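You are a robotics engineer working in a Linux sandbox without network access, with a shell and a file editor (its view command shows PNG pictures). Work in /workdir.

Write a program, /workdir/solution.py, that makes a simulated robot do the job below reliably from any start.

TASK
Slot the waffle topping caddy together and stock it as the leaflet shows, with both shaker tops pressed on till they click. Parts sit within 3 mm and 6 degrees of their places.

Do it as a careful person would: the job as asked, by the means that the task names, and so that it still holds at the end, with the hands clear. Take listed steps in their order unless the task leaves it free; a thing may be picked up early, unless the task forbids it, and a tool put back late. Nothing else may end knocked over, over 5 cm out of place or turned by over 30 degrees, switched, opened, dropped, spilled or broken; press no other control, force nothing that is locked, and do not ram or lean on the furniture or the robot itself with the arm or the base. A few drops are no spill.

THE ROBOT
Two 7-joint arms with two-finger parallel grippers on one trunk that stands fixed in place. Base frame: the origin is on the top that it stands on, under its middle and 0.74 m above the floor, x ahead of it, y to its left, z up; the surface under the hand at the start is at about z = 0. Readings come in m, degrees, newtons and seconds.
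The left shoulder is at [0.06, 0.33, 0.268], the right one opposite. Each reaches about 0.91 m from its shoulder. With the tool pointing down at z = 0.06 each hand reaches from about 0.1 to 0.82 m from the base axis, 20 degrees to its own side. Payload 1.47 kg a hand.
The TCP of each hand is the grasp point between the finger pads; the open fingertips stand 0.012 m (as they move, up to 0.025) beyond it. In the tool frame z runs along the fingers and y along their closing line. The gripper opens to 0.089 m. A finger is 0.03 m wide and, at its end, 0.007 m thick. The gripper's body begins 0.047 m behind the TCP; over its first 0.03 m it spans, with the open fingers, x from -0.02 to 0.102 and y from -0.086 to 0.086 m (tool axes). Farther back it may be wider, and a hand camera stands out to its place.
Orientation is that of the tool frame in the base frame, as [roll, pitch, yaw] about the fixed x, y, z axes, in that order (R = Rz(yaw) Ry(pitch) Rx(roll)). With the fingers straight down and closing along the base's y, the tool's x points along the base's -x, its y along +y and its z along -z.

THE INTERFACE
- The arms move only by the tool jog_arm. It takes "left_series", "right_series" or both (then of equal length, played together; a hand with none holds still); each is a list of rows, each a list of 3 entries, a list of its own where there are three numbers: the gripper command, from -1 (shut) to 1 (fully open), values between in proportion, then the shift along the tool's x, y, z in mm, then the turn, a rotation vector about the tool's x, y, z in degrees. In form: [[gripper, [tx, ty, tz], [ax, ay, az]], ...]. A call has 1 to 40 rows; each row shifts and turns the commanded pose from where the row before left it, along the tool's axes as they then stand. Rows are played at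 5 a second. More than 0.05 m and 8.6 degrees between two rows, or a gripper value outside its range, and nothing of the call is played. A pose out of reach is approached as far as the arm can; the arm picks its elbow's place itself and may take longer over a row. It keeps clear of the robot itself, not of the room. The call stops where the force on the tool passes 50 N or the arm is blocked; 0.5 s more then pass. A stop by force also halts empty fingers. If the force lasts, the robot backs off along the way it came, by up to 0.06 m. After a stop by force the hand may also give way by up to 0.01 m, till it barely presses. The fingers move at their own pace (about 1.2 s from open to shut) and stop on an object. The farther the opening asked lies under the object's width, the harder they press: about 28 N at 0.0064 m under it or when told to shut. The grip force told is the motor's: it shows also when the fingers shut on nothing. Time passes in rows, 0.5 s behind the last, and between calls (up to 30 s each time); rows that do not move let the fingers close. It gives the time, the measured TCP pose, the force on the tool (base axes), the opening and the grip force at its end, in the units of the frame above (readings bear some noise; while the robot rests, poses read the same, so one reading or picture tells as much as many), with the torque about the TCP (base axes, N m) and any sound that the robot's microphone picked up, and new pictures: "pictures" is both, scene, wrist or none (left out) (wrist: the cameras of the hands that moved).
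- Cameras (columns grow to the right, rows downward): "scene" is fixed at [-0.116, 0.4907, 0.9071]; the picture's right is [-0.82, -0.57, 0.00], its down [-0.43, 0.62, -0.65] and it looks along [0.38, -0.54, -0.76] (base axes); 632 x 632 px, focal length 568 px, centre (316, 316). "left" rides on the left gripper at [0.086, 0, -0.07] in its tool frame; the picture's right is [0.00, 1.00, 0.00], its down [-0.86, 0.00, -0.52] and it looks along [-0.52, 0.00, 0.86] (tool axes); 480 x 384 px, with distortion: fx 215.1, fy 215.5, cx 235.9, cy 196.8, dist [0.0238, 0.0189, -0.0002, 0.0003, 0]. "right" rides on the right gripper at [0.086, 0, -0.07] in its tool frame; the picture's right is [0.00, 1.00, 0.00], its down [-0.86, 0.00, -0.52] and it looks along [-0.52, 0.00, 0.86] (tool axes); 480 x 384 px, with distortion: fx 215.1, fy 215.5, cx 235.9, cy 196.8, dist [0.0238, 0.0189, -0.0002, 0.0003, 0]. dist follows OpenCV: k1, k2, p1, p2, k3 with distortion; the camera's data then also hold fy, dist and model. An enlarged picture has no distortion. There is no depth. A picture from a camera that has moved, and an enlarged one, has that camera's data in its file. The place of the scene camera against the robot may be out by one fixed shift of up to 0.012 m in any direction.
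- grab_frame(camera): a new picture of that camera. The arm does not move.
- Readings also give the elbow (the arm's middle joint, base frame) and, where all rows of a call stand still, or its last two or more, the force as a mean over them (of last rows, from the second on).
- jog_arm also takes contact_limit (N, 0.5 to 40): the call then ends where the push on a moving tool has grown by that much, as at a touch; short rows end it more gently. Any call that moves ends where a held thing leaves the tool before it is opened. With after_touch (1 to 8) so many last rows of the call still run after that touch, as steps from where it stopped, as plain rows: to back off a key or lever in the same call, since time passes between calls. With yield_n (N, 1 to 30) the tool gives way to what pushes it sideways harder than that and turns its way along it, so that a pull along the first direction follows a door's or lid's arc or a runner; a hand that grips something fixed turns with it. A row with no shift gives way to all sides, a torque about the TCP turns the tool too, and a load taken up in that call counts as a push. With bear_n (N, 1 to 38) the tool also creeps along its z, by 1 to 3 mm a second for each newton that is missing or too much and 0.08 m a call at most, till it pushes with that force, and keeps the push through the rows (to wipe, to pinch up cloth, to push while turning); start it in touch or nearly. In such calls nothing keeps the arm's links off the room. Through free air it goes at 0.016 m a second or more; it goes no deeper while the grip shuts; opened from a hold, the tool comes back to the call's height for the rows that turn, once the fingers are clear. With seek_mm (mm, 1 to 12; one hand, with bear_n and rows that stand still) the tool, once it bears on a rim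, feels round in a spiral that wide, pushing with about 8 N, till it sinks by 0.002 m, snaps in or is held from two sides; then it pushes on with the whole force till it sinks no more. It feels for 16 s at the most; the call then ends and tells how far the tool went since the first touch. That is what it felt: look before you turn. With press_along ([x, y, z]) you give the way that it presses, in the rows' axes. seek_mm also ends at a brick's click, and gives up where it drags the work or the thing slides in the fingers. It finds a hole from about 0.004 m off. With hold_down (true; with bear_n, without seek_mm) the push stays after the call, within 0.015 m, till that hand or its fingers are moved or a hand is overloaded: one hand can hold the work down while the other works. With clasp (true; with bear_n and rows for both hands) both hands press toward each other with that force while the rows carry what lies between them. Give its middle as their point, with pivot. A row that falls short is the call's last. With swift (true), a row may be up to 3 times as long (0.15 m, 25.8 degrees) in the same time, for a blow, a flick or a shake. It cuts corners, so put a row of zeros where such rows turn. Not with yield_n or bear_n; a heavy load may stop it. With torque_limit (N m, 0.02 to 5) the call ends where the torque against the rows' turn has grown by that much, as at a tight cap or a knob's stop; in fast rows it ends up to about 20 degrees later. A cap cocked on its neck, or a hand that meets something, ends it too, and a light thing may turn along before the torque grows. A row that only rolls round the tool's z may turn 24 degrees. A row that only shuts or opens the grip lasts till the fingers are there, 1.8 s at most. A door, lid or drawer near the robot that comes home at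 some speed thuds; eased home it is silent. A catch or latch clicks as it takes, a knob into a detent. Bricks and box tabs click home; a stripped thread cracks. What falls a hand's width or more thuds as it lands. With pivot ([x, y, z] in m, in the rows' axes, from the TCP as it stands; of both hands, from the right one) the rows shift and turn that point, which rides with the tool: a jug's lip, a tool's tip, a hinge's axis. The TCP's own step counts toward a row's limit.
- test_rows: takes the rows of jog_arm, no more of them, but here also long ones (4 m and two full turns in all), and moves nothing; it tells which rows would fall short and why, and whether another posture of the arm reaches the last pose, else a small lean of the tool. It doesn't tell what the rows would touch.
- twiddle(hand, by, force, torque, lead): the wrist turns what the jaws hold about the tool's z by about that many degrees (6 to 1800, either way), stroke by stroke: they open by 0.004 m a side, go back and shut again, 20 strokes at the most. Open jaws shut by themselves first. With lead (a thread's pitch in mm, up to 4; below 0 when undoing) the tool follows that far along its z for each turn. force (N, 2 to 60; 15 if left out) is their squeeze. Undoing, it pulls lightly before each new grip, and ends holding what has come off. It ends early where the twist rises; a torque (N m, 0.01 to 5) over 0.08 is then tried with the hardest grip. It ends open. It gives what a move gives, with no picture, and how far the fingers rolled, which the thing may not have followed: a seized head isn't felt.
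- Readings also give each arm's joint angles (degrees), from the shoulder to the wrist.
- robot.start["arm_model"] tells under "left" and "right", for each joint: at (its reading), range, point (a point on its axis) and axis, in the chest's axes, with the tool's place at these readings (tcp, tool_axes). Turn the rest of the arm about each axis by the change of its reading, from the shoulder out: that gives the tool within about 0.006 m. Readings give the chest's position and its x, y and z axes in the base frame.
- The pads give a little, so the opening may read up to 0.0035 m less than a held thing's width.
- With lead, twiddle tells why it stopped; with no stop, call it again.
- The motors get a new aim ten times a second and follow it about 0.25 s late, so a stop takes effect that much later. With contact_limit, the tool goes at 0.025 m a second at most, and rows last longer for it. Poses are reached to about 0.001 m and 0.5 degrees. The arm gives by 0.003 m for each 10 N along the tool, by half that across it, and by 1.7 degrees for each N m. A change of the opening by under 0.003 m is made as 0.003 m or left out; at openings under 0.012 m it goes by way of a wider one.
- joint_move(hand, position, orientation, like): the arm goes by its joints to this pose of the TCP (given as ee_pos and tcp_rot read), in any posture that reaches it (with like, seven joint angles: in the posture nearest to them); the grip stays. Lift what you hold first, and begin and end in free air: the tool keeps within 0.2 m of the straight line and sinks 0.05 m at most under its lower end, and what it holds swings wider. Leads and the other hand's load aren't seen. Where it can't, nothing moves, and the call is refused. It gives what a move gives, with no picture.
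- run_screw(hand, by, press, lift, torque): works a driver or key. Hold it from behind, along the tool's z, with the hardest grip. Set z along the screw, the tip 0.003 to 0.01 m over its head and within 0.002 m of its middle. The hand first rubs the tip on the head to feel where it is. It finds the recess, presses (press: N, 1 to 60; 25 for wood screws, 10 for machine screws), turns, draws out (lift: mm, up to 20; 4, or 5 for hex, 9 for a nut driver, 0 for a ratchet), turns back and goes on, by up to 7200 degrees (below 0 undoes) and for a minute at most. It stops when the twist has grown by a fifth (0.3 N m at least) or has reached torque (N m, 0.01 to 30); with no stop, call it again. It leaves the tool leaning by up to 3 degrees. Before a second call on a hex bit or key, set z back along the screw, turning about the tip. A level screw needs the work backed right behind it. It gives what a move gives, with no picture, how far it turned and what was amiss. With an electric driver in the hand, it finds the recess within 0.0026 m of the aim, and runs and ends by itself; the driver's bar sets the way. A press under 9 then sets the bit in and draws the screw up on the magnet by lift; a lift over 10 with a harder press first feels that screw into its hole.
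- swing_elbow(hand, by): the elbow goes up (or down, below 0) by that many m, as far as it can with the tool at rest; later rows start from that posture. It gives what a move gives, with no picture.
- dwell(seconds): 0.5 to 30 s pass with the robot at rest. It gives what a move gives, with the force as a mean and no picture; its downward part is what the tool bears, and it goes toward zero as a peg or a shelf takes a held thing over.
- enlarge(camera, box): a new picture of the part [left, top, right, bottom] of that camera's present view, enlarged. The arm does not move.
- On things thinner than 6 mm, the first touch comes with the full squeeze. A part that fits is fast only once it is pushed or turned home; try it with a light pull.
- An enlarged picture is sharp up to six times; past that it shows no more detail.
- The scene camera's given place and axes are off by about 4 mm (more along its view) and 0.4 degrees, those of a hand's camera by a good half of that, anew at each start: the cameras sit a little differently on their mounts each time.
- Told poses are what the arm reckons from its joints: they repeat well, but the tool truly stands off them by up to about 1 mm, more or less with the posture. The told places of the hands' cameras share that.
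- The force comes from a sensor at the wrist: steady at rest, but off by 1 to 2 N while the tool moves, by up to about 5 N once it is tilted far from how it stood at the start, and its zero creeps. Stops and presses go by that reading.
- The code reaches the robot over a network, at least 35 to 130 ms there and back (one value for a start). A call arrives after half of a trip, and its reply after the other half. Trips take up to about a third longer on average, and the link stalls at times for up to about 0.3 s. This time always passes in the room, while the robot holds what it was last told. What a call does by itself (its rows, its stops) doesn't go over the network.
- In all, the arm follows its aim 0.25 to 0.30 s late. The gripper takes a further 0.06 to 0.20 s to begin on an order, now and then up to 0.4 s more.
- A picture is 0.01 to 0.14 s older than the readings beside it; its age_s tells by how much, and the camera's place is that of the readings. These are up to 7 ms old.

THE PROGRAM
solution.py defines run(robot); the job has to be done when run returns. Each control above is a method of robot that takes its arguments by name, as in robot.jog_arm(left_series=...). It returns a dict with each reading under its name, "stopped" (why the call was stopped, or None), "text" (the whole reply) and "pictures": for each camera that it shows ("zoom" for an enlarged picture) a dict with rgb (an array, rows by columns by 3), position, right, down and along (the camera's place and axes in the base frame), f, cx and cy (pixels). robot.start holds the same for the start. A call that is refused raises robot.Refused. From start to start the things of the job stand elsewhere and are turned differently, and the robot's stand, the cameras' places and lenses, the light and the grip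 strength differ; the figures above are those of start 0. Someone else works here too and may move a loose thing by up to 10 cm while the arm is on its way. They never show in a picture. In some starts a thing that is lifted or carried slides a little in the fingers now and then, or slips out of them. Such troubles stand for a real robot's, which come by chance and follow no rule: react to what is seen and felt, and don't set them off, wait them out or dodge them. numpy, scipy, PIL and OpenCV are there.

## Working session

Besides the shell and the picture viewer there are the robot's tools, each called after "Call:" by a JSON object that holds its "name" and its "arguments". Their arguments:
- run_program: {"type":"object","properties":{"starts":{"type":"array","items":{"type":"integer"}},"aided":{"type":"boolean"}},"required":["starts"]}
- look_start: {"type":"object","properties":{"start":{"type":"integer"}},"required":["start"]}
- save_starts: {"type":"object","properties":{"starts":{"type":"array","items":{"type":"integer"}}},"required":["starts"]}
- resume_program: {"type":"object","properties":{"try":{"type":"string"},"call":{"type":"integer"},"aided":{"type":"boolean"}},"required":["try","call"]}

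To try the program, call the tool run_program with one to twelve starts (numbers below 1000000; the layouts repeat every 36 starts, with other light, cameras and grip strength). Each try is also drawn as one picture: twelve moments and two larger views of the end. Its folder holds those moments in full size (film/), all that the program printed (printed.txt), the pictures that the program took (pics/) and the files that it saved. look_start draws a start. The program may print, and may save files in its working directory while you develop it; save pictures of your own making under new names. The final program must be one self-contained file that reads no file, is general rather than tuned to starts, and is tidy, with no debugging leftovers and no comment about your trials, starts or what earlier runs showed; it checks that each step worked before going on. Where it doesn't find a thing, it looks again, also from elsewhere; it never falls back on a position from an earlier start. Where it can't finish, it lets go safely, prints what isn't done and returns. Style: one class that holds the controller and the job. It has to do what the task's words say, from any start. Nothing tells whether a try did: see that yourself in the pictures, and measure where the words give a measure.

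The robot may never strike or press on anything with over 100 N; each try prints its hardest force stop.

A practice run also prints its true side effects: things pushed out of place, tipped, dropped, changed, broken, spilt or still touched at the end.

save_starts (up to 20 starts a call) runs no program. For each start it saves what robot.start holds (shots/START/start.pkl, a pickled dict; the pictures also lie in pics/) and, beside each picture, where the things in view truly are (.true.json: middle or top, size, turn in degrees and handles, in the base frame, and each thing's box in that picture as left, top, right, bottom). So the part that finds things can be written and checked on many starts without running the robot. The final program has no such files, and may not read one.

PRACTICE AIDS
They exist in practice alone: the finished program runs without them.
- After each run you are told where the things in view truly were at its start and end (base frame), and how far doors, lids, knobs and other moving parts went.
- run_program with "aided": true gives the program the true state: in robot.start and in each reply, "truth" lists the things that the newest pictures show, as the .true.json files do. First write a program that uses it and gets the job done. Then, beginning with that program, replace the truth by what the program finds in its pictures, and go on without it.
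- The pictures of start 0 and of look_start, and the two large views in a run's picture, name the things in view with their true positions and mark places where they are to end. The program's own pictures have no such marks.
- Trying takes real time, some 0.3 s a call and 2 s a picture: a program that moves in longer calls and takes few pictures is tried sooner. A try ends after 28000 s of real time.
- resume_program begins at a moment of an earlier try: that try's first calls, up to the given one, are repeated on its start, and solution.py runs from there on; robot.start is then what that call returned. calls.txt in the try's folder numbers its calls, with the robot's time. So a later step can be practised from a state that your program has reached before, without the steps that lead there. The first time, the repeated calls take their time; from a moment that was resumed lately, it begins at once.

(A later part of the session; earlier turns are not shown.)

```bash
cd /workdir && ls && wc -l src/*.py && cat src/00_head.py
```

```text
dev
pics
runs
shots
solution.py
src
start0
tmp
  302 src/00_head.py
  134 src/10_motion.py
  232 src/20_plan.py
  327 src/30_see.py
  328 src/40_find.py
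  336 src/50_job.py
 1659 total
"""Slots the waffle topping caddy together and stocks it as its leaflet shows.

Lengths are in mm, angles in degrees and poses are 4x4 matrices in the robot's base frame.
A thing's own frame lies in the middle of its foot, with x along its length and z up.
"""
from contextlib import suppress
from functools import lru_cache
from itertools import compress, product
from types import SimpleNamespace

import cv2
import numpy as np
from scipy.optimize import least_squares
from scipy.sparse import csr_matrix
from scipy.sparse.csgraph import dijkstra
from scipy.spatial.transform import Rotation

HANDS = ("left", "right")
MIRROR = {"left": -1, "right": 1}
FULL_GAP = 89.0
FLIGHT_HEIGHT = 400.0

# Room that a thing takes up, as upright prisms: x, y, half length, half width, rounding, height.
PRISMS = {
    "base": [(0, 62.5, 102.5, 4, 0, 48), (0, -62.5, 102.5, 4, 0, 48), (98.5, 0, 4, 66, 0, 48), (-98.5, 0, 4, 66, 0, 48)],
    "rest": [(0, 0, 80, 77, 0, 21)],
    "divider": [(0, 0, 62, 3, 0, 46)],
    "board": [(0, 0, 98, 4, 0, 58), (0, 0, 84, 4, 0, 72), (0, 0, 70, 4, 0, 86), (0, 0, 56, 4, 0, 134)],
    "sign": [(0, 0, 40, 8.5, 0, 44)],
    "bottle": [(0, 0, 0, 0, 24, 92), (0, 0, 0, 0, 16, 111), (0, 0, 0, 0, 6, 130)],
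    "jar": [(0, 0, 0, 0, 24, 72), (0, 0, 0, 0, 22, 87)],
    "shaker": [(0, 0, 0, 0, 24, 74), (0, 0, 0, 0, 19, 86)],
    "top": [(0, 0, 0, 0, 23.3, 17)],
    "capped": [(0, 0, 0, 0, 24, 92)],
    "leaflet": [(0, 7.4 * i, 215, 102 - 7.4 * i, 0, 26.5 * (i + 1)) for i in range(10)],
    "post": [(-33, 0, 102, 30, 0, 80), (10, 0, 0, 0, 48, 80)],
    "arm": [(0, 0, 0, 0, 63, 15), (0, 0, 0, 0, 48, 150)],
}
# How a thing is held: its width, the opening on the way to it, the fingertips' height over its foot.
GRIPS = {
    "divider": (6, 20, 30), "board": (8, 32, 113), "sign": (17, 41, 22),
    "bottle": (48, 68, 67), "jar": (48, 68, 53), "shaker": (48, 68, 56), "capped": (48, 68, 56), "top": (46.6, 66, 3),
}
# How a fallen thing is held: its width, the opening on the way to it, how far the fingertips pass the grip's middle,
# the tool's leans, and the grips, each as x and z of its middle and its turn against an upright grip.
SIDE_LEANS = (-45, -55, -65, -75, -85, -155, -165)
SIDE_GRIPS = {
    "divider": (57.3, 59.7, 0.5, [-83], [(33.35, 40, (0, 0, 90)), (-33.35, 40, (0, 0, 90))]),
    "board": (19, 31, 3.2, [0], [(0, 124.5, (90, 0, 0)), (0, 124.5, (-90, 0, 0))]),
    "sign": (80, 89, 2.5, [-70, -76], [(0, 26, (0, 0, 90))]),
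    "bottle": (48, 60, 8, SIDE_LEANS, [(0, z, (0, 0, 0)) for z in (48, 68)]),
    "top": (46.6, 60, 4, SIDE_LEANS, [(0, z, (0, 0, 0)) for z in (4, 17)]),
    **dict.fromkeys(("jar", "shaker", "capped"), (48, 60, 8, SIDE_LEANS, [(0, z, (0, 0, 0)) for z in (24, 40, 56)])),
}
# How far over its seat the foot of a part is when it can first touch the caddy.
ENTRY = {"divider": 40, "board": 46, "sign": 14, "bottle": 46, "jar": 46, "shaker": 46, "capped": 46, "top": 11}
ROUND = ("bottle", "jar", "shaker", "capped", "top")
# Where the foot of a part is tried, one after the other, when it doesn't go in.
TAPS = [(0, 0), (0, 0), (0.8, 0), (-0.8, 0), (0, 0.7), (0, -0.7), (0.8, 0.8), (-0.8, -0.8), (0.8, -0.8), (-0.8, 0.8),
        (1.6, 0), (-1.6, 0), (0, 1.4), (0, -1.4)]
# The survey of the table: bearing and distance from the shoulder, and the tool's lean.
SURVEY = {
    "left": [(20, 360, -14), (-15, 450, -20), (-45, 360, -14), (-75, 300, -5)],
    "right": [(78, 300, -5), (50, 360, -14), (30, 450, -20), (0, 330, -8), (-15, 450, -20), (-50, 450, -20), (-90, 360, -14), (-140, 330, -8)],
}
# From where a place is viewed all round, in a frame whose x points away from the shoulder.
VIEWPOINTS = [(-40, 170), (130, 110), (0, 0), (130, -110), (-40, -170)]

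# Hue, its tolerance and the least and most saturation of each colour, in log chroma.
COLOURS = {
    "brown": (-35, 17, 0.33, 9), "wood": (-58, 22, 0.17, 0.58), "green": (-145, 35, 0.18, 9), "blue": (101, 25, 0.25, 9),
    "pink": (20, 13, 0.3, 9), "red": (0, 10, 0.6, 9), "orange": (-55, 11, 0.6, 9),
}
# Half outlines: of the plates, after their thickness, as x and z, and of the round things as radius and z.
PLATES = {
    "base": (133.7, [(102.85, 0), (102.85, 48)]),
    "divider": (6.0, [(62, 0), (62, 46), (6.2, 46), (4.7, 43.7), (4.7, 23)]),
    "board": (8.0, [(28.8, 0), (28.8, 23), (36.2, 23), (36.2, 0), (98, 0), (98, 48), (56, 90), (56, 128), (50, 134),
                    (0, 134), (0, 115), (39, 115), (39, 93)]),
    "sign": (17.0, [(40, 0), (40, 44)]),
    "leaflet": (1.0, [(210, 0), (210, 304)]),
}
PROFILES = {
    "shaker": [(24, 0), (24, 74), (18.8, 74), (18.8, 84), (17.8, 86)],
    "capped": [(24, 0), (24, 74), (23.3, 75), (23.3, 88.5), (20.5, 92)],
    "jar": [(24, 0), (24, 71), (22, 73), (22, 85), (20.7, 87)],
    "bottle": [(24, 0), (24, 86), (15.8, 98), (15.8, 111)],
    "top": [(19.4, 14), (19.4, 0), (23.3, 0), (23.3, 13.5), (20.5, 17)],
}
# The heights between which a thing is white or bears white letters.
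WHITE_BANDS = {"bottle": [(55, 79), (97, 130)], "jar": [(46, 66)], "shaker": [(48, 68)], "capped": [(48, 68)], "sign": [(33, 40)]}
HOLE_RING = 9.1
# The share of its edges or holes that has to be found for a thing to count as seen.
GOOD_FIT = {"base": 0.5, "divider": 0.5, "board": 0.42, "sign": 0.3, **dict.fromkeys(ROUND, 0.3), "shaker": 0.35}
# How well edges and colours from all round have to fit for a search to end at once, and for it to succeed at all.
SURE_FIT, FAIR_FIT = 0.26, 0.14
# Level layers by which things are found from afar, given as their prisms are.
PATTERNS = {
    "base": PRISMS["base"] + [(0, 0, 95, 59, 0, 8)],
    "board": [(0, 0, 96, 4, 0, 48), (0, 0, 56, 4, 0, 92), (0, 0, 52, 4, 0, 133)],
    "divider": [(0, 0, 62, 3, 0, 26), (0, 0, 62, 3, 0, 46)],
    "sign": [(0, 0, 40, 8.5, 0, 4), (0, 0, 40, 8.5, 0, 42)],
    "bottle": [(0, 0, 0, 0, 24, 5), (0, 0, 0, 0, 24, 85), (0, 0, 0, 0, 15, 110)],
    "jar": [(0, 0, 0, 0, 24, 5), (0, 0, 0, 0, 22, 85)],
    "shaker": [(0, 0, 0, 0, 24, 5), (0, 0, 0, 0, 19, 84)],
    "capped": [(0, 0, 0, 0, 24, 5), (0, 0, 0, 0, 24, 72)],
    "top": [(0, 0, 0, 0, 22, 12)],
    "leaflet": [(0, 0, 210, 96.5, 0, 0)],
}
MAP_STEP, WAY_STEP = 4.0, 10.0
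WORK_AREA = ((-150, -1000), (820, 720))

# The caddy in the frame of its base, whose y points from the labelled front to the back.
FLOOR, RIM, REST_FLOOR = 8.0, 48.0, 5.0
INNER_X, INNER_Y = 94.8, 58.8
GROOVE_X, CELL_X, CELL_Y = 32.5, 65.0, 31.3
TOP_SEAT, SIGN_SEAT = 75.0, 120.0
# The stock, the back row first: kind, colour, column and row. A row's middle goes in while there is room beside it.
STOCK = {
    "blueberry jar": ("jar", "blue", 0, 1), "strawberry bottle": ("bottle", "red", -1, 1), "caramel bottle": ("bottle", "orange", 1, 1),
    "sprinkles jar": ("jar", "pink", 0, -1), "sugar shaker": ("shaker", "white", -1, -1), "cinnamon shaker": ("shaker", "brown", 1, -1),
}
TOPS = {"first shaker top": "sugar shaker", "second shaker top": "cinnamon shaker"}
DIVIDERS = {"first divider": -1, "second divider": 1}
STEPS = [*DIVIDERS, "board", *STOCK, *TOPS, "sign"]


def frame(x=0.0, y=0.0, z=0.0, yaw=0.0):
    """The upright pose at a place."""
    pose = turn(0, 0, yaw)
    pose[:3, 3] = x, y, z
    return pose


def turn(*vector):
    """The pose that only turns, by a rotation vector."""
    pose = np.eye(4)
    pose[:3, :3] = Rotation.from_rotvec(vector, degrees=True).as_matrix()
    return pose


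def pointing_down(lean):
    """The tool's attitude with its x ahead and its body leaning towards its camera."""
    return turn(180, 0, 0) @ turn(0, -lean, 0)


def shifted(pose, x=0.0, y=0.0, z=0.0):
    """The pose moved along the base's axes."""
    return frame(x, y, z) @ pose


def at_height(pose, z):
    return shifted(pose, z=z - pose[2, 3])


def carried(pose, points):
    """Points of a frame, given in the frame that its pose is given in."""
    return np.asarray(points, float) @ pose[:3, :3].T + pose[:3, 3]


def rotation_vector(pose):
    return Rotation.from_matrix(pose[:3, :3]).as_rotvec(degrees=True)


def bearing(vector):
    return np.degrees(np.arctan2(vector[1], vector[0]))


def wrapped(angle, period=360):
    return (angle + period / 2) % period - period / 2


def box_points(x, y, z, spacing):
    """A lattice that fills a box, given by its ranges."""
    axes = [np.linspace(a, b, int(abs(b - a) / spacing) + 2) for a, b in (x, y, z)]
    return np.stack(np.meshgrid(*axes), -1).reshape(-1, 3)


def map_places(shape, area):
    """The points of the table for which the cells of a map stand."""
    return np.dstack([*np.indices(shape)[::-1] * MAP_STEP + np.reshape(area[0], (2, 1, 1)), np.zeros(shape)])


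def tip_reach(gap):
    """How far the fingertips stand beyond the TCP: they swing on links."""
    return 12 + np.sqrt(55 ** 2 - (gap / 2 - 9) ** 2) - 42


def ramp(value, zero, one):
    return np.clip((value - zero) / (one - zero), 0, 1)


def nudge(change):
    """The pose for a small shift and turn, given as six numbers."""
    return frame(*change[:3]) @ turn(*change[3:])


def apart(one, other):
    """The level distance between two poses."""
    return norm(one[:2, 3] - other[:2, 3])


def slant(pose):
    """The angle between a pose's z and straight up."""
    return np.degrees(np.arccos(np.clip(pose[2, 2], -1, 1)))


def fallen(pose):
    return slant(pose) > 10


def tilt_of(pose):
    """What is left of a tool pose without its place and the bearing of its x."""
    return turn(*rotation_vector(frame(yaw=-bearing(pose[:, 0])) @ pose))


def tilt_between(start, end, part):
    return tilt_of(start) @ turn(*part * rotation_vector(inverse(tilt_of(start)) @ tilt_of(end)))


def cheapest_path(costs, start, end):
    """The cells along the cheapest path through a stack of cost maps, whose last map adjoins the first."""
    costs[:, [0, -1]] = costs[:, :, [0, -1]] = 1e6
    index = np.arange(costs.size).reshape(costs.shape)
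    steps = [(1, 0, 0), (0, 1, 0), (0, 0, 1), (0, 1, 1), (0, 1, -1)]
    weights = np.ravel([(costs + np.roll(costs, step, (0, 1, 2))) * norm(np.multiply(step, (3, 1, 1))) for step in steps])
    links = np.tile(index.ravel(), len(steps)), np.ravel([np.roll(index, step, (0, 1, 2)) for step in steps])
    first, last = np.ravel_multi_index(np.transpose([start, end]), costs.shape, mode="wrap")
    _, onward = dijkstra(csr_matrix((weights, links)), directed=False, indices=last, return_predecessors=True)
    path = [first]
    while path[-1] != last:
        path.append(onward[path[-1]])
    return np.transpose(np.unravel_index(path, costs.shape))


def subdivided(way, stride):
    """The poses of a way with more between them, so that no step is longer than stride or turns by over a fifth of it."""
    poses = way[:1]
    for one, other in zip(way, way[1:]):
        shift, spin = other[:3, 3] - one[:3, 3], rotation_vector(inverse(one) @ other)
        count = int(max(norm(shift), 5 * norm(spin)) / stride) + 1
        poses += [shifted(one, *shift * part / count) @ turn(*spin * part / count) for part in range(1, count + 1)]
    return poses


def height_of(kind):
    return PRISMS[kind][-1][-1]


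def middle_of(kind, pose):
    return carried(pose, (0, 0, height_of(kind) / 2))


def posed(thing, pose):
    """A stand-in for a thing at another pose."""
    return SimpleNamespace(**{**vars(thing), "pose": pose})


def levelled(kind, pose):
    """A thing's pose turned about its middle until it stands or lies level."""
    up = max([*pose[:3, :3].T, *-pose[:3, :3].T], key=lambda axis: axis[2])
    pivot = frame(*middle_of(kind, pose), bearing(up))
    return pivot @ turn(0, -np.degrees(np.arccos(min(up[2], 1))), 0) @ inverse(pivot) @ pose


inverse = np.linalg.inv
norm = np.linalg.norm


class CaddyJob:
    """Controls both arms and does the job with them."""

    def __init__(self, robot):
        self.robot = robot
        self.reading = robot.start
        chest = np.array(robot.start["chest position"])
        self.shoulder = {hand: 1000 * (chest + robot.start["arm_model"][hand]["point"][0]) for hand in HANDS}
        self.aim = {hand: self.tool(hand) for hand in HANDS}
        self.opening = {hand: FULL_GAP for hand in HANDS}
        self.load = {hand: None for hand in HANDS}
        self.mount = {hand: inverse(self.tool(hand)) @ self.camera_pose(robot.start["pictures"][hand]) for hand in HANDS}
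        self.mount_error = {hand: np.eye(4) for hand in HANDS}
        self.table_colour = {}
        self.calibrated = []
        self.hand = HANDS[0]
        self.bare_table = None
        self.rest_play = 40.0
        self.things = {}
        self.add("post", "post", frame())
        for hand in HANDS:
            self.add(hand + " arm", "arm", frame(*self.shoulder[hand][:2]), "white")

    def add(self, name, kind, pose, colour=None):
        self.things[name] = SimpleNamespace(name=name, kind=kind, pose=pose, colour=colour, placed=False, lost=False, tried=[])
        return self.things[name]

    def note(self, thing, pose):
        """Keeps a thing's new pose; the base takes along what has been put into it."""
        for part in self.things.values():
            if part.placed and thing.kind == "base":
                part.pose = pose @ inverse(thing.pose) @ part.pose
        thing.pose = pose
```

```bash
cd /workdir && cat src/10_motion.py src/20_plan.py
```

```text
    # ------------------------------------------------------------------ moving

    def tool(self, hand):
        """The pose of the TCP as last read."""
        pose = frame(*1000 * np.array(self.reading[hand + "_ee_pos"]))
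        pose[:3, :3] = Rotation.from_euler("xyz", self.reading[hand + "_tcp_rot"], degrees=True).as_matrix()
        return pose

    def gap(self, hand):
        return 1000 * self.reading[hand + "_finger_gap"]

    def rows(self, hand, way, stride):
        """Rows that lead from the hand's aim through the poses of a way, none longer than stride."""
        grip = float(np.clip(2 * self.opening[hand] / FULL_GAP - 1, -1, 1))
        poses = subdivided([self.aim[hand], *way], stride)
        steps = [inverse(one) @ other for one, other in zip(poses, poses[1:])]
        return [[grip, step[:3, 3].tolist(), rotation_vector(step).tolist()] for step in steps]

    def move(self, hand, way, stride=40.0, **options):
        """Moves through the poses of a way and tells whether the move ran to its end."""
        before = self.tool(hand)
        rows = self.rows(hand, way, stride)
        for first in range(0, len(rows), 40):
            self.reading = self.robot.jog_arm(**{hand + "_series": rows[first:first + 40]}, pictures="none", **options)
            if self.reading["stopped"]:
                break
        # Rows add to the pose last commanded, which isn't told: it is reckoned, and drawn towards the readings.
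        error = inverse(way[-1]) @ self.tool(hand)
        shift, spin = error[:3, 3], rotation_vector(error)
        if self.reading["stopped"] or norm(shift) > 2.5 or norm(spin) > 1.2:
            self.aim[hand] = self.tool(hand)
        else:
            self.aim[hand] = way[-1] @ frame(*shift / 3) @ turn(*spin / 3)
        thing = self.load[hand]
        if thing:
            thing.pose = self.tool(hand) @ inverse(before) @ thing.pose
            if "left the tool" in (self.reading["stopped"] or "") or self.gap(hand) < thing.held.width - 4.5:
                thing.lost, self.load[hand] = True, None
                raise RuntimeError(f"the {thing.name} slipped out of the {hand} hand")
        return not self.reading["stopped"]

    def go(self, hand, way, stride=40.0):
        """Moves through free air and makes sure of the arrival."""
        for _ in range(3):
            if not self.move(hand, way + way[-1:], stride):
                raise RuntimeError(f"the {hand} arm was stopped ({self.reading['stopped']})")
            way = way[-1:]
            error = inverse(way[0]) @ self.tool(hand)
            if norm(error[:3, 3]) < 2 and norm(rotation_vector(error)) < 0.8:
                return
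        if norm(error[:3, 3]) > 8:
            raise RuntimeError(f"the {hand} arm fell short")

    def settle(self, hand, pose, point, tolerance=0.3):
        """Brings a point of the tool frame exactly over its place, always from the same side as the joints stick."""
        aim = pose
        for _ in range(5):
            self.go(hand, [shifted(aim, 2.5, 2.5, 6), shifted(aim, z=4), aim], 8)
            error = inverse(self.tool(hand)) @ pose
            miss = carried(pose, point) - carried(self.tool(hand), point)
            spin = rotation_vector(error)
            if norm(miss[:2]) < tolerance and abs(spin[2]) < tolerance:
                return
            aim = shifted(self.aim[hand], *miss) @ frame(*point) @ turn(*spin) @ frame(*-point)

    def lower(self, hand, depth, stride, limit):
        """Goes straight down until it touches with that force, and tells whether it met nothing."""
        return self.move(hand, [shifted(self.aim[hand], z=-depth)], stride, contact_limit=limit)

    def lift(self, hand, height, stride=10.0):
        self.go(hand, [shifted(self.aim[hand], z=height)], stride)

    def set_fingers(self, hand, opening):
        self.opening[hand] = opening
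        self.move(hand, [self.aim[hand]])

    def reaches(self, hand, way):
        """Whether the arm can follow a way from where it stands."""
        try:
            reply = self.robot.test_rows(**{hand + "_series": self.rows(hand, way[:-1:len(way) // 36 + 1] + way[-1:], 1000)})
        except self.robot.Refused:
            return False
        return "every row is in reach" in reply["text"]

    def polar(self, hand, pose):
        """Bearing and distance of a tool pose from the shoulder, and the tool's yaw against that bearing."""
        offset = pose[:2, 3] - self.shoulder[hand][:2]
        return bearing(offset), norm(offset), wrapped(bearing(pose[:, 0]) - bearing(offset))

    def around_shoulder(self, hand, azimuth, radius, height, twist=0.0):
        x, y, _ = self.shoulder[hand]
        return frame(x, y, height, azimuth) @ frame(radius, 0, 0, twist)

    def arc(self, hand, start, end):
        """A way between two poses that swings round the shoulder and keeps the wrist within its range."""
        first, last = (np.r_[self.polar(hand, pose), pose[2, 3]] for pose in (start, end))
        count = int(np.max(np.abs(last - first) / (15, 150, 45, 300))) + 1
        way = []
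        for part in np.arange(1, count) / count:
            azimuth, radius, twist, height = first + part * (last - first)
            way.append(self.around_shoulder(hand, azimuth, radius, height, twist) @ tilt_between(start, end, part))
        return way + [end]

    def fly(self, hand, pose):
        """Takes a hand to a pose high over the table, an empty one with the elbow up over the line to it."""
        if self.aim[hand][2, 3] < FLIGHT_HEIGHT - 80:
            rise = self.eased(at_height(self.aim[hand], max(self.aim[hand][2, 3], 230)))
            self.move(hand, [at_height(self.aim[hand], rise[2, 3]), rise, at_height(rise, FLIGHT_HEIGHT - 40)])
        azimuth, _, twist = self.polar(hand, pose)
        like = [MIRROR[hand] * azimuth, -20, 0, 115, 0, 75, -MIRROR[hand] * np.clip(twist, -170, 170)]
        angles = Rotation.from_matrix(pose[:3, :3]).as_euler("xyz", degrees=True)
        if not self.load[hand]:
            with suppress(self.robot.Refused):
                self.reading = self.robot.joint_move(hand=hand, position=(pose[:3, 3] / 1000).tolist(),
                                                     orientation=angles.tolist(), like=[float(a) for a in like])
                self.aim[hand] = self.tool(hand)
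                return not self.reading["stopped"]
        way = self.arc(hand, self.aim[hand], pose) + [pose]
        return self.reaches(hand, way) and self.move(hand, way)

    def park(self, hand):
        """Swings an arm out to its own side, away from the work."""
        pose = self.around_shoulder(hand, -115 * MIRROR[hand], 450, 420) @ pointing_down(0)
        if apart(pose, self.tool(hand)) > 20:
            self.fly(hand, pose)

    def use(self, hand):
        """Makes room for an arm."""
        self.park(HANDS[1 - HANDS.index(hand)])
        self.hand = hand

    def wait(self, seconds):
        self.reading = self.robot.dwell(seconds=seconds)

    # ---------------------------------------------------------------- planning

    @staticmethod
    def gripper_parts(gap):
        """Points that fill the fingers, their knuckles and the gripper's housing, in the tool frame."""
        tip, inner, elbow = tip_reach(gap), gap / 2, 53 + 0.39 * gap
        finger = np.vstack([box_points((-15, 15), (inner, inner + 7), (tip - 38, tip), 9),
                            box_points((-8.5, 8.5), (inner + 7, inner + 13), (tip - 38, tip - 9), 9)])
        knuckle = np.vstack([box_points((-7, 7), (50, elbow), (-52, -41), 9),
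                             *(np.linspace((x, inner + 13, tip - 38), (x, elbow, -41), 7) for x in (-8, 8))])
        return [finger, knuckle, finger * (1, -1, 1), knuckle * (1, -1, 1), box_points((-20, 28), (-50, 50), (-77, -46), 16)]

    def hand_points(self, gap):
        """Points that fill the gripper, its camera and the wrist, in the tool frame."""
        rim = np.radians(np.arange(0, 360, 20))
        wrist = [np.c_[45 * np.cos(rim), 45 * np.sin(rim), np.full(len(rim), z)] for z in range(-80, -300, -26)]
        return np.vstack([*self.gripper_parts(gap), box_points((28, 102), (-25, 25), (-95, -50), 16), *wrist])

    @staticmethod
    @lru_cache
    def body_points(kind):
        """Points over the underside of a thing and the tops of its prisms, in its own frame."""
        layers = []
        for _, _, length, width, rounding, height in [(*PRISMS[kind][0][:5], 0), *PRISMS[kind]]:
            points = box_points((-length - rounding, length + rounding), (-width - rounding, width + rounding), (0, 0), 14)
            layers.append(points / (np.maximum(norm(points, axis=1, keepdims=True) / rounding, 1) if rounding else 1) + (0, 0, height))
        return np.vstack(layers)

    def prisms(self, without=(), near=None):
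        """The prisms of the things that stand about: x, y, cos, sin, half length, half width, rounding, top."""
        table = []
        for thing in self.things.values():
            if thing.name not in without and not thing.lost and (near is None or norm(thing.pose[:2, 3] - near[0][:2]) < near[1]):
                pose, shapes = thing.pose, PRISMS[thing.kind]
                if fallen(pose):
                    points = carried(pose, self.body_points(thing.kind))
                    middle, size, yaw = cv2.minAreaRect(points[:, :2].astype(np.float32))
                    pose, shapes = frame(*middle, 0, yaw), [(0, 0, size[0] / 2, size[1] / 2, 0, points[:, 2].max())]
                yaw = np.radians(bearing(pose[:, 0]))
                for x, y, length, width, rounding, height in shapes:
                    x, y, top = carried(pose, (x, y, height))
                    table.append((x, y, np.cos(yaw), np.sin(yaw), length, width, rounding, top))
        return np.reshape(table, (-1, 8))

    @staticmethod
    def separation(points, prisms):
        """For each point and prism, how far the point lies beside the prism and how far above it."""
        x, y, cos, sin, length, width, rounding, top = prisms.T
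        dx, dy = points[:, :1] - x, points[:, 1:2] - y
        along, across = np.abs(cos * dx + sin * dy) - length, np.abs(cos * dy - sin * dx) - width
        beside = np.hypot(np.maximum(along, 0), np.maximum(across, 0)) + np.minimum(np.maximum(along, across), 0)
        return beside - rounding, points[:, 2:] - top

    def relief(self, spots, prisms, far, near):
        """The height of the prisms at spots of the table, which fades between two distances from them."""
        beside, above = self.separation(spots, prisms)
        return np.max(-above * ramp(beside, far, near), 1, initial=0)

    def clearance(self, points, prisms):
        beside, above = self.separation(points, prisms)
        return np.min(np.maximum(beside, above))

    def columns(self):
        """The upright parts of the robot, each with the distance that a hand has to keep from its axis."""
        return [(self.shoulder[hand][:2], 80) for hand in HANDS] + [(np.zeros(2), 45)]

    def column_room(self, points):
        return np.min([norm(points[:, :2] - axis, axis=1) - margin for axis, margin in self.columns()], 0)

    def table_room(self, points):
        """How far points lie from the table's edges and from things that have no part in the job."""
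        cells = np.rint((points[:, :2] - WORK_AREA[0]) / MAP_STEP).astype(int)
        columns, rows = np.clip(cells, 0, np.array(self.bare_table.shape[::-1]) - 1).T
        return self.bare_table[rows, columns]

    def eased(self, pose):
        """A tool pose moved out from the robot's columns to the nearest place where the hand can turn freely."""
        shifts = np.mgrid[0:201:10, -200:201:10].reshape(2, -1).T
        free = self.column_room(pose[:2, 3] + shifts) > 140
        return shifted(pose, *shifts[np.argmin(norm(shifts, axis=1) + 1000 * ~free)])

    def heights_needed(self, poses, points, prisms, margin):
        """How high each of some tool poses has to be for points of the tool frame to pass over the table and all prisms."""
        heights = []
        for pose in poses:
            swept = carried(at_height(pose, 0), points)
            beside, above = self.separation(swept, prisms)
            heights.append(margin - np.min(above[beside < margin], initial=swept[:, 2].min()))
        return np.array(heights)

    def route(self, hand, start, end, points, prisms):
        """A way from one pose to another that rises as far as points of the tool frame need to pass over all prisms."""
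        def across(first, last):
            if apart(first, last) < 40 and norm(rotation_vector(inverse(first) @ last)) < 10:
                return [first, last]
            return [first, self.eased(first), *self.arc(hand, self.eased(first), self.eased(last)), last]

        level = across(at_height(start, 0), at_height(end, 0))
        safe = self.heights_needed(subdivided(level, 20), points, prisms, 18 if len(level) > 2 else 2).max()
        if min(slant(start), slant(end)) < 140:
            safe = max(safe, 260)
        return across(*(at_height(pose, max(safe, pose[2, 3])) for pose in (start, end))) + [end]

    def harm_map(self, hand, end, places, yaws):
        """For each yaw of the tool and each place, the harm that it would do if the load fell there."""
        thing, spots, shape = self.load[hand], places.reshape(-1, 3), places.shape[:2]
        prisms = self.prisms((thing.name,))
        relief = self.relief(spots, prisms, 26, 6) + 1000 * (self.column_room(spots) < 15) + 120 * (self.table_room(spots) == 0)
        room = np.minimum(self.separation(spots, prisms)[0].min(1), self.table_room(spots) - 30)
        offset = (spots - self.shoulder[hand])[:, :2]
        harm = (1 if thing.kind in ROUND else 8) + 12 * ramp(room, 60, 24) + 20 * ramp(np.abs(norm(offset, axis=1) - 440), 250, 320)
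        harms = []
        for yaw in yaws:
            swept = self.envelope(hand) @ (frame(yaw=yaw) @ tilt_of(end))[:3, :3].T
            swept = swept[np.argsort(swept[:, 2])]
            cells, lowest = np.unique(np.rint(swept[:, :2] / WAY_STEP).astype(int), axis=0, return_index=True)
            fall = np.max([np.roll(relief.reshape(shape), -cell, (0, 1)) - z for cell, z in zip(cells, swept[lowest, 2] - swept[0, 2])], 0)
            harms.append(fall / 8 + (harm + 300 * ramp(np.abs(wrapped(yaw - bearing(offset.T))), 150, 175)).reshape(shape))
        return np.array(harms)

    def low_way(self, hand, end):
        """A way that keeps a load low and over bare table, where a fall does least harm."""
        start = self.aim[hand]
        ends = np.array([(bearing(pose[:, 0]) % 360, *pose[:2, 3]) for pose in (start, end)])
        low, high, step = np.r_[0, ends.min(0)[1:] - 260], ends.max(0) + 260, (15, WAY_STEP, WAY_STEP)
        places = np.moveaxis(np.mgrid[low[1]:high[1]:WAY_STEP, low[2]:high[2]:WAY_STEP, 0:1], 0, -1)[:, :, 0]
        cells = cheapest_path(self.harm_map(hand, end, places, range(0, 360, 15)), *np.rint((ends - low) / step).astype(int))
        track = np.vstack([ends[0], ends[0], low + cells[1:-1] * step, ends[1], ends[1]])
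        track[:, 0] = np.unwrap(track[:, 0], period=360)
        for _ in range(4):
            track[1:-1] = (track[:-2] + 2 * track[1:-1] + track[2:]) / 4
        poses = [frame(x, y, 0, yaw) @ tilt_between(start, end, index / (len(track) - 1)) for index, (yaw, x, y) in enumerate(track)]
        needed = self.heights_needed(poses, self.envelope(hand), self.prisms((self.load[hand].name,)), 12)
        steps = np.abs(np.arange(len(poses)) - np.arange(len(poses))[:, None])
        way = [at_height(pose, z) for pose, z in zip(poses, np.max(needed - 16 * np.maximum(steps - 2, 0), 1))]
        return [way[0], *way[:-1:2], way[-1], end]

    def carry(self, hand, pose):
        """Takes a load to a pose."""
        way = apart(pose, self.aim[hand]) > 40 and min(slant(pose), slant(self.aim[hand])) > 140 and self.low_way(hand, pose)
        self.go(hand, way if way and self.reaches(hand, way) else self.way_to(hand, pose), 35)

    def envelope(self, hand):
        """The points of a hand and of what it holds, in the tool frame."""
        thing = self.load[hand]
        if thing:
            return self.loaded_points(thing.kind, inverse(thing.pose) @ self.tool(hand), thing.held.width)
        return self.hand_points(self.opening[hand])

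    def loaded_points(self, kind, grasp, width):
        return np.vstack([self.hand_points(width), carried(inverse(grasp), self.body_points(kind))])

    def way_to(self, hand, pose):
        held = (self.load[hand].name,) if self.load[hand] else ()
        return self.route(hand, self.aim[hand], pose, self.envelope(hand), self.prisms(held))

    def strain(self, hand, pose):
        """A cost for how near a tool pose lies to the limits of the arm."""
        wrist = carried(pose, (0, 0, -247)) - self.shoulder[hand]
        stretch = np.hypot(norm(wrist[:2]) - 76, wrist[2])
        _, radius, twist = self.polar(hand, pose)
        camera = norm(carried(pose, (102, 0, -70))[:2] - self.shoulder[hand][:2])
        outward = pose[:2, 2] @ wrist[:2] / norm(wrist[:2])
        if not 100 < stretch < 655 or camera < 85 or outward > 0.55:
            return np.inf
        excess = [(170 - stretch) / 20, (stretch - 560) / 30, (abs(twist) - 125) / 25, (170 - camera) / 40]
        return np.sum(np.maximum(excess, 0) ** 2) + abs(twist) / 400 + radius / 1000

    def in_caddy(self, pose):
        return np.all(np.abs(carried(inverse(self.things["base"].pose), pose[:3, 3])[:2]) < (100, 64))

    def opening_for(self, thing):
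        width, opening, _ = GRIPS[thing.kind]
        if self.crowded_by_board(thing) is not None:
            return width + 9
        return width + 6 if thing.kind in ROUND and self.in_caddy(thing.pose) else opening

    def grasps(self, thing):
        """The ways to hold a thing: the tool's pose in its frame, its width there and the opening on the way to it."""
        width, _, tips = GRIPS[thing.kind]
        for lean in (0, 10, 20, 30, -10, -20):
            corner = 12 * abs(np.sin(np.radians(lean))) * (thing.kind in ROUND)
            yield frame(z=tips + corner) @ pointing_down(lean) @ frame(z=-tip_reach(width)), width, self.opening_for(thing)
        if fallen(thing.pose):
            width, opening, depth, leans, grips = SIDE_GRIPS[thing.kind]
            for lean, (x, z, spin) in product(leans, grips):
                yield frame(x, 0, z) @ turn(*spin) @ pointing_down(lean) @ frame(z=depth - tip_reach(width)), width, opening

    def options(self, thing, goals, hands):
        """Ways to take a thing and to set it at one of its goals, the best first."""
        beside_board = ("board",) if self.crowded_by_board(thing) is not None else ()
        prisms = self.prisms(without=(thing.name, *beside_board))
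        spins = range(0, 360, 15) if thing.kind in ROUND else (0, 180)

        def crowding(points, least):
            room = min(self.clearance(points, prisms), points[:, 2].min() + 1 + fallen(thing.pose))
            free = self.column_room(points).min()
            return 40 / (room - least + 1) + 20 / (free + 5) if room > least and free > 0 else np.inf

        found = []
        for index, (grasp, width, opening) in enumerate(self.grasps(thing)):
            open_hand, shut_hand = self.hand_points(opening), self.hand_points(width + 5)
            if fallen(thing.pose):
                open_hand = np.vstack([open_hand, open_hand - (0, 0, self.hover_height(thing))])
            picks = [(spin, thing.pose @ frame(yaw=spin) @ grasp) for spin in spins]
            picks = [(spin, pick) for spin, pick in picks if slant(pick) > 125]
            tight = [crowding(carried(goal @ grasp, shut_hand), -1) / 4 for goal in goals if picks]
            ends = [(hand, goal, crowded + self.strain(hand, goal @ grasp)) for hand in hands for goal, crowded in zip(goals, tight)]
            for spin, pick in picks:
                cost = crowding(carried(pick, open_hand), -3 if self.in_caddy(thing.pose) else 1) + (180 - slant(pick)) / (3 if beside_board else 6)
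                starts = {hand: cost + self.strain(hand, pick) + 0.4 * (hand != self.hand) + thing.tried.count((hand, index)) ** 2 for hand in hands}
                found += [SimpleNamespace(cost=starts[hand] + end, hand=hand, spin=spin, index=index, grasp=grasp, width=width, opening=opening, goal=goal)
                          for hand, goal, end in ends if np.isfinite(starts[hand] + end)]
        return sorted(found, key=lambda option: option.cost)

    def free_spots(self, thing):
        """Poses on the bare table near the caddy in which a thing has room round it; one that is upside down comes to lie."""
        spots = map_places(self.bare_table.shape, WORK_AREA)[::5, ::5].reshape(-1, 3)
        attitude = frame(-height_of(thing.kind) / 2, 0, GRIPS[thing.kind][0] / 2) @ turn(0, 90, 0) if slant(thing.pose) > 135 else frame()
        prisms, found = self.prisms((thing.name,)), []
        from_base, from_thing = (norm(spots - pose[:3, 3], axis=1) for pose in (self.things["base"].pose, thing.pose))
        for yaw in range(0, 360, 30):
            along = [spots + frame(yaw=yaw)[:3, 0] * PRISMS[thing.kind][0][2] * part for part in np.linspace(-1, 1, 5)]
            room = np.min([np.minimum(self.separation(places, prisms)[0].min(1), self.table_room(places)) for places in along], 0)
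            cost = from_base + from_thing / 2 + 5 * np.maximum(100 - room, 0) + 3 * np.maximum(190 - self.column_room(spots), 0)
            cost[(room < 45) | (from_base < 150)] = np.inf
            for _ in range(4):
                if np.isfinite(cost.min()):
                    found.append(frame(*spots[cost.argmin()], yaw) @ attitude)
                    cost[norm(spots - spots[cost.argmin()], axis=1) < 120] = np.inf
        return found
```

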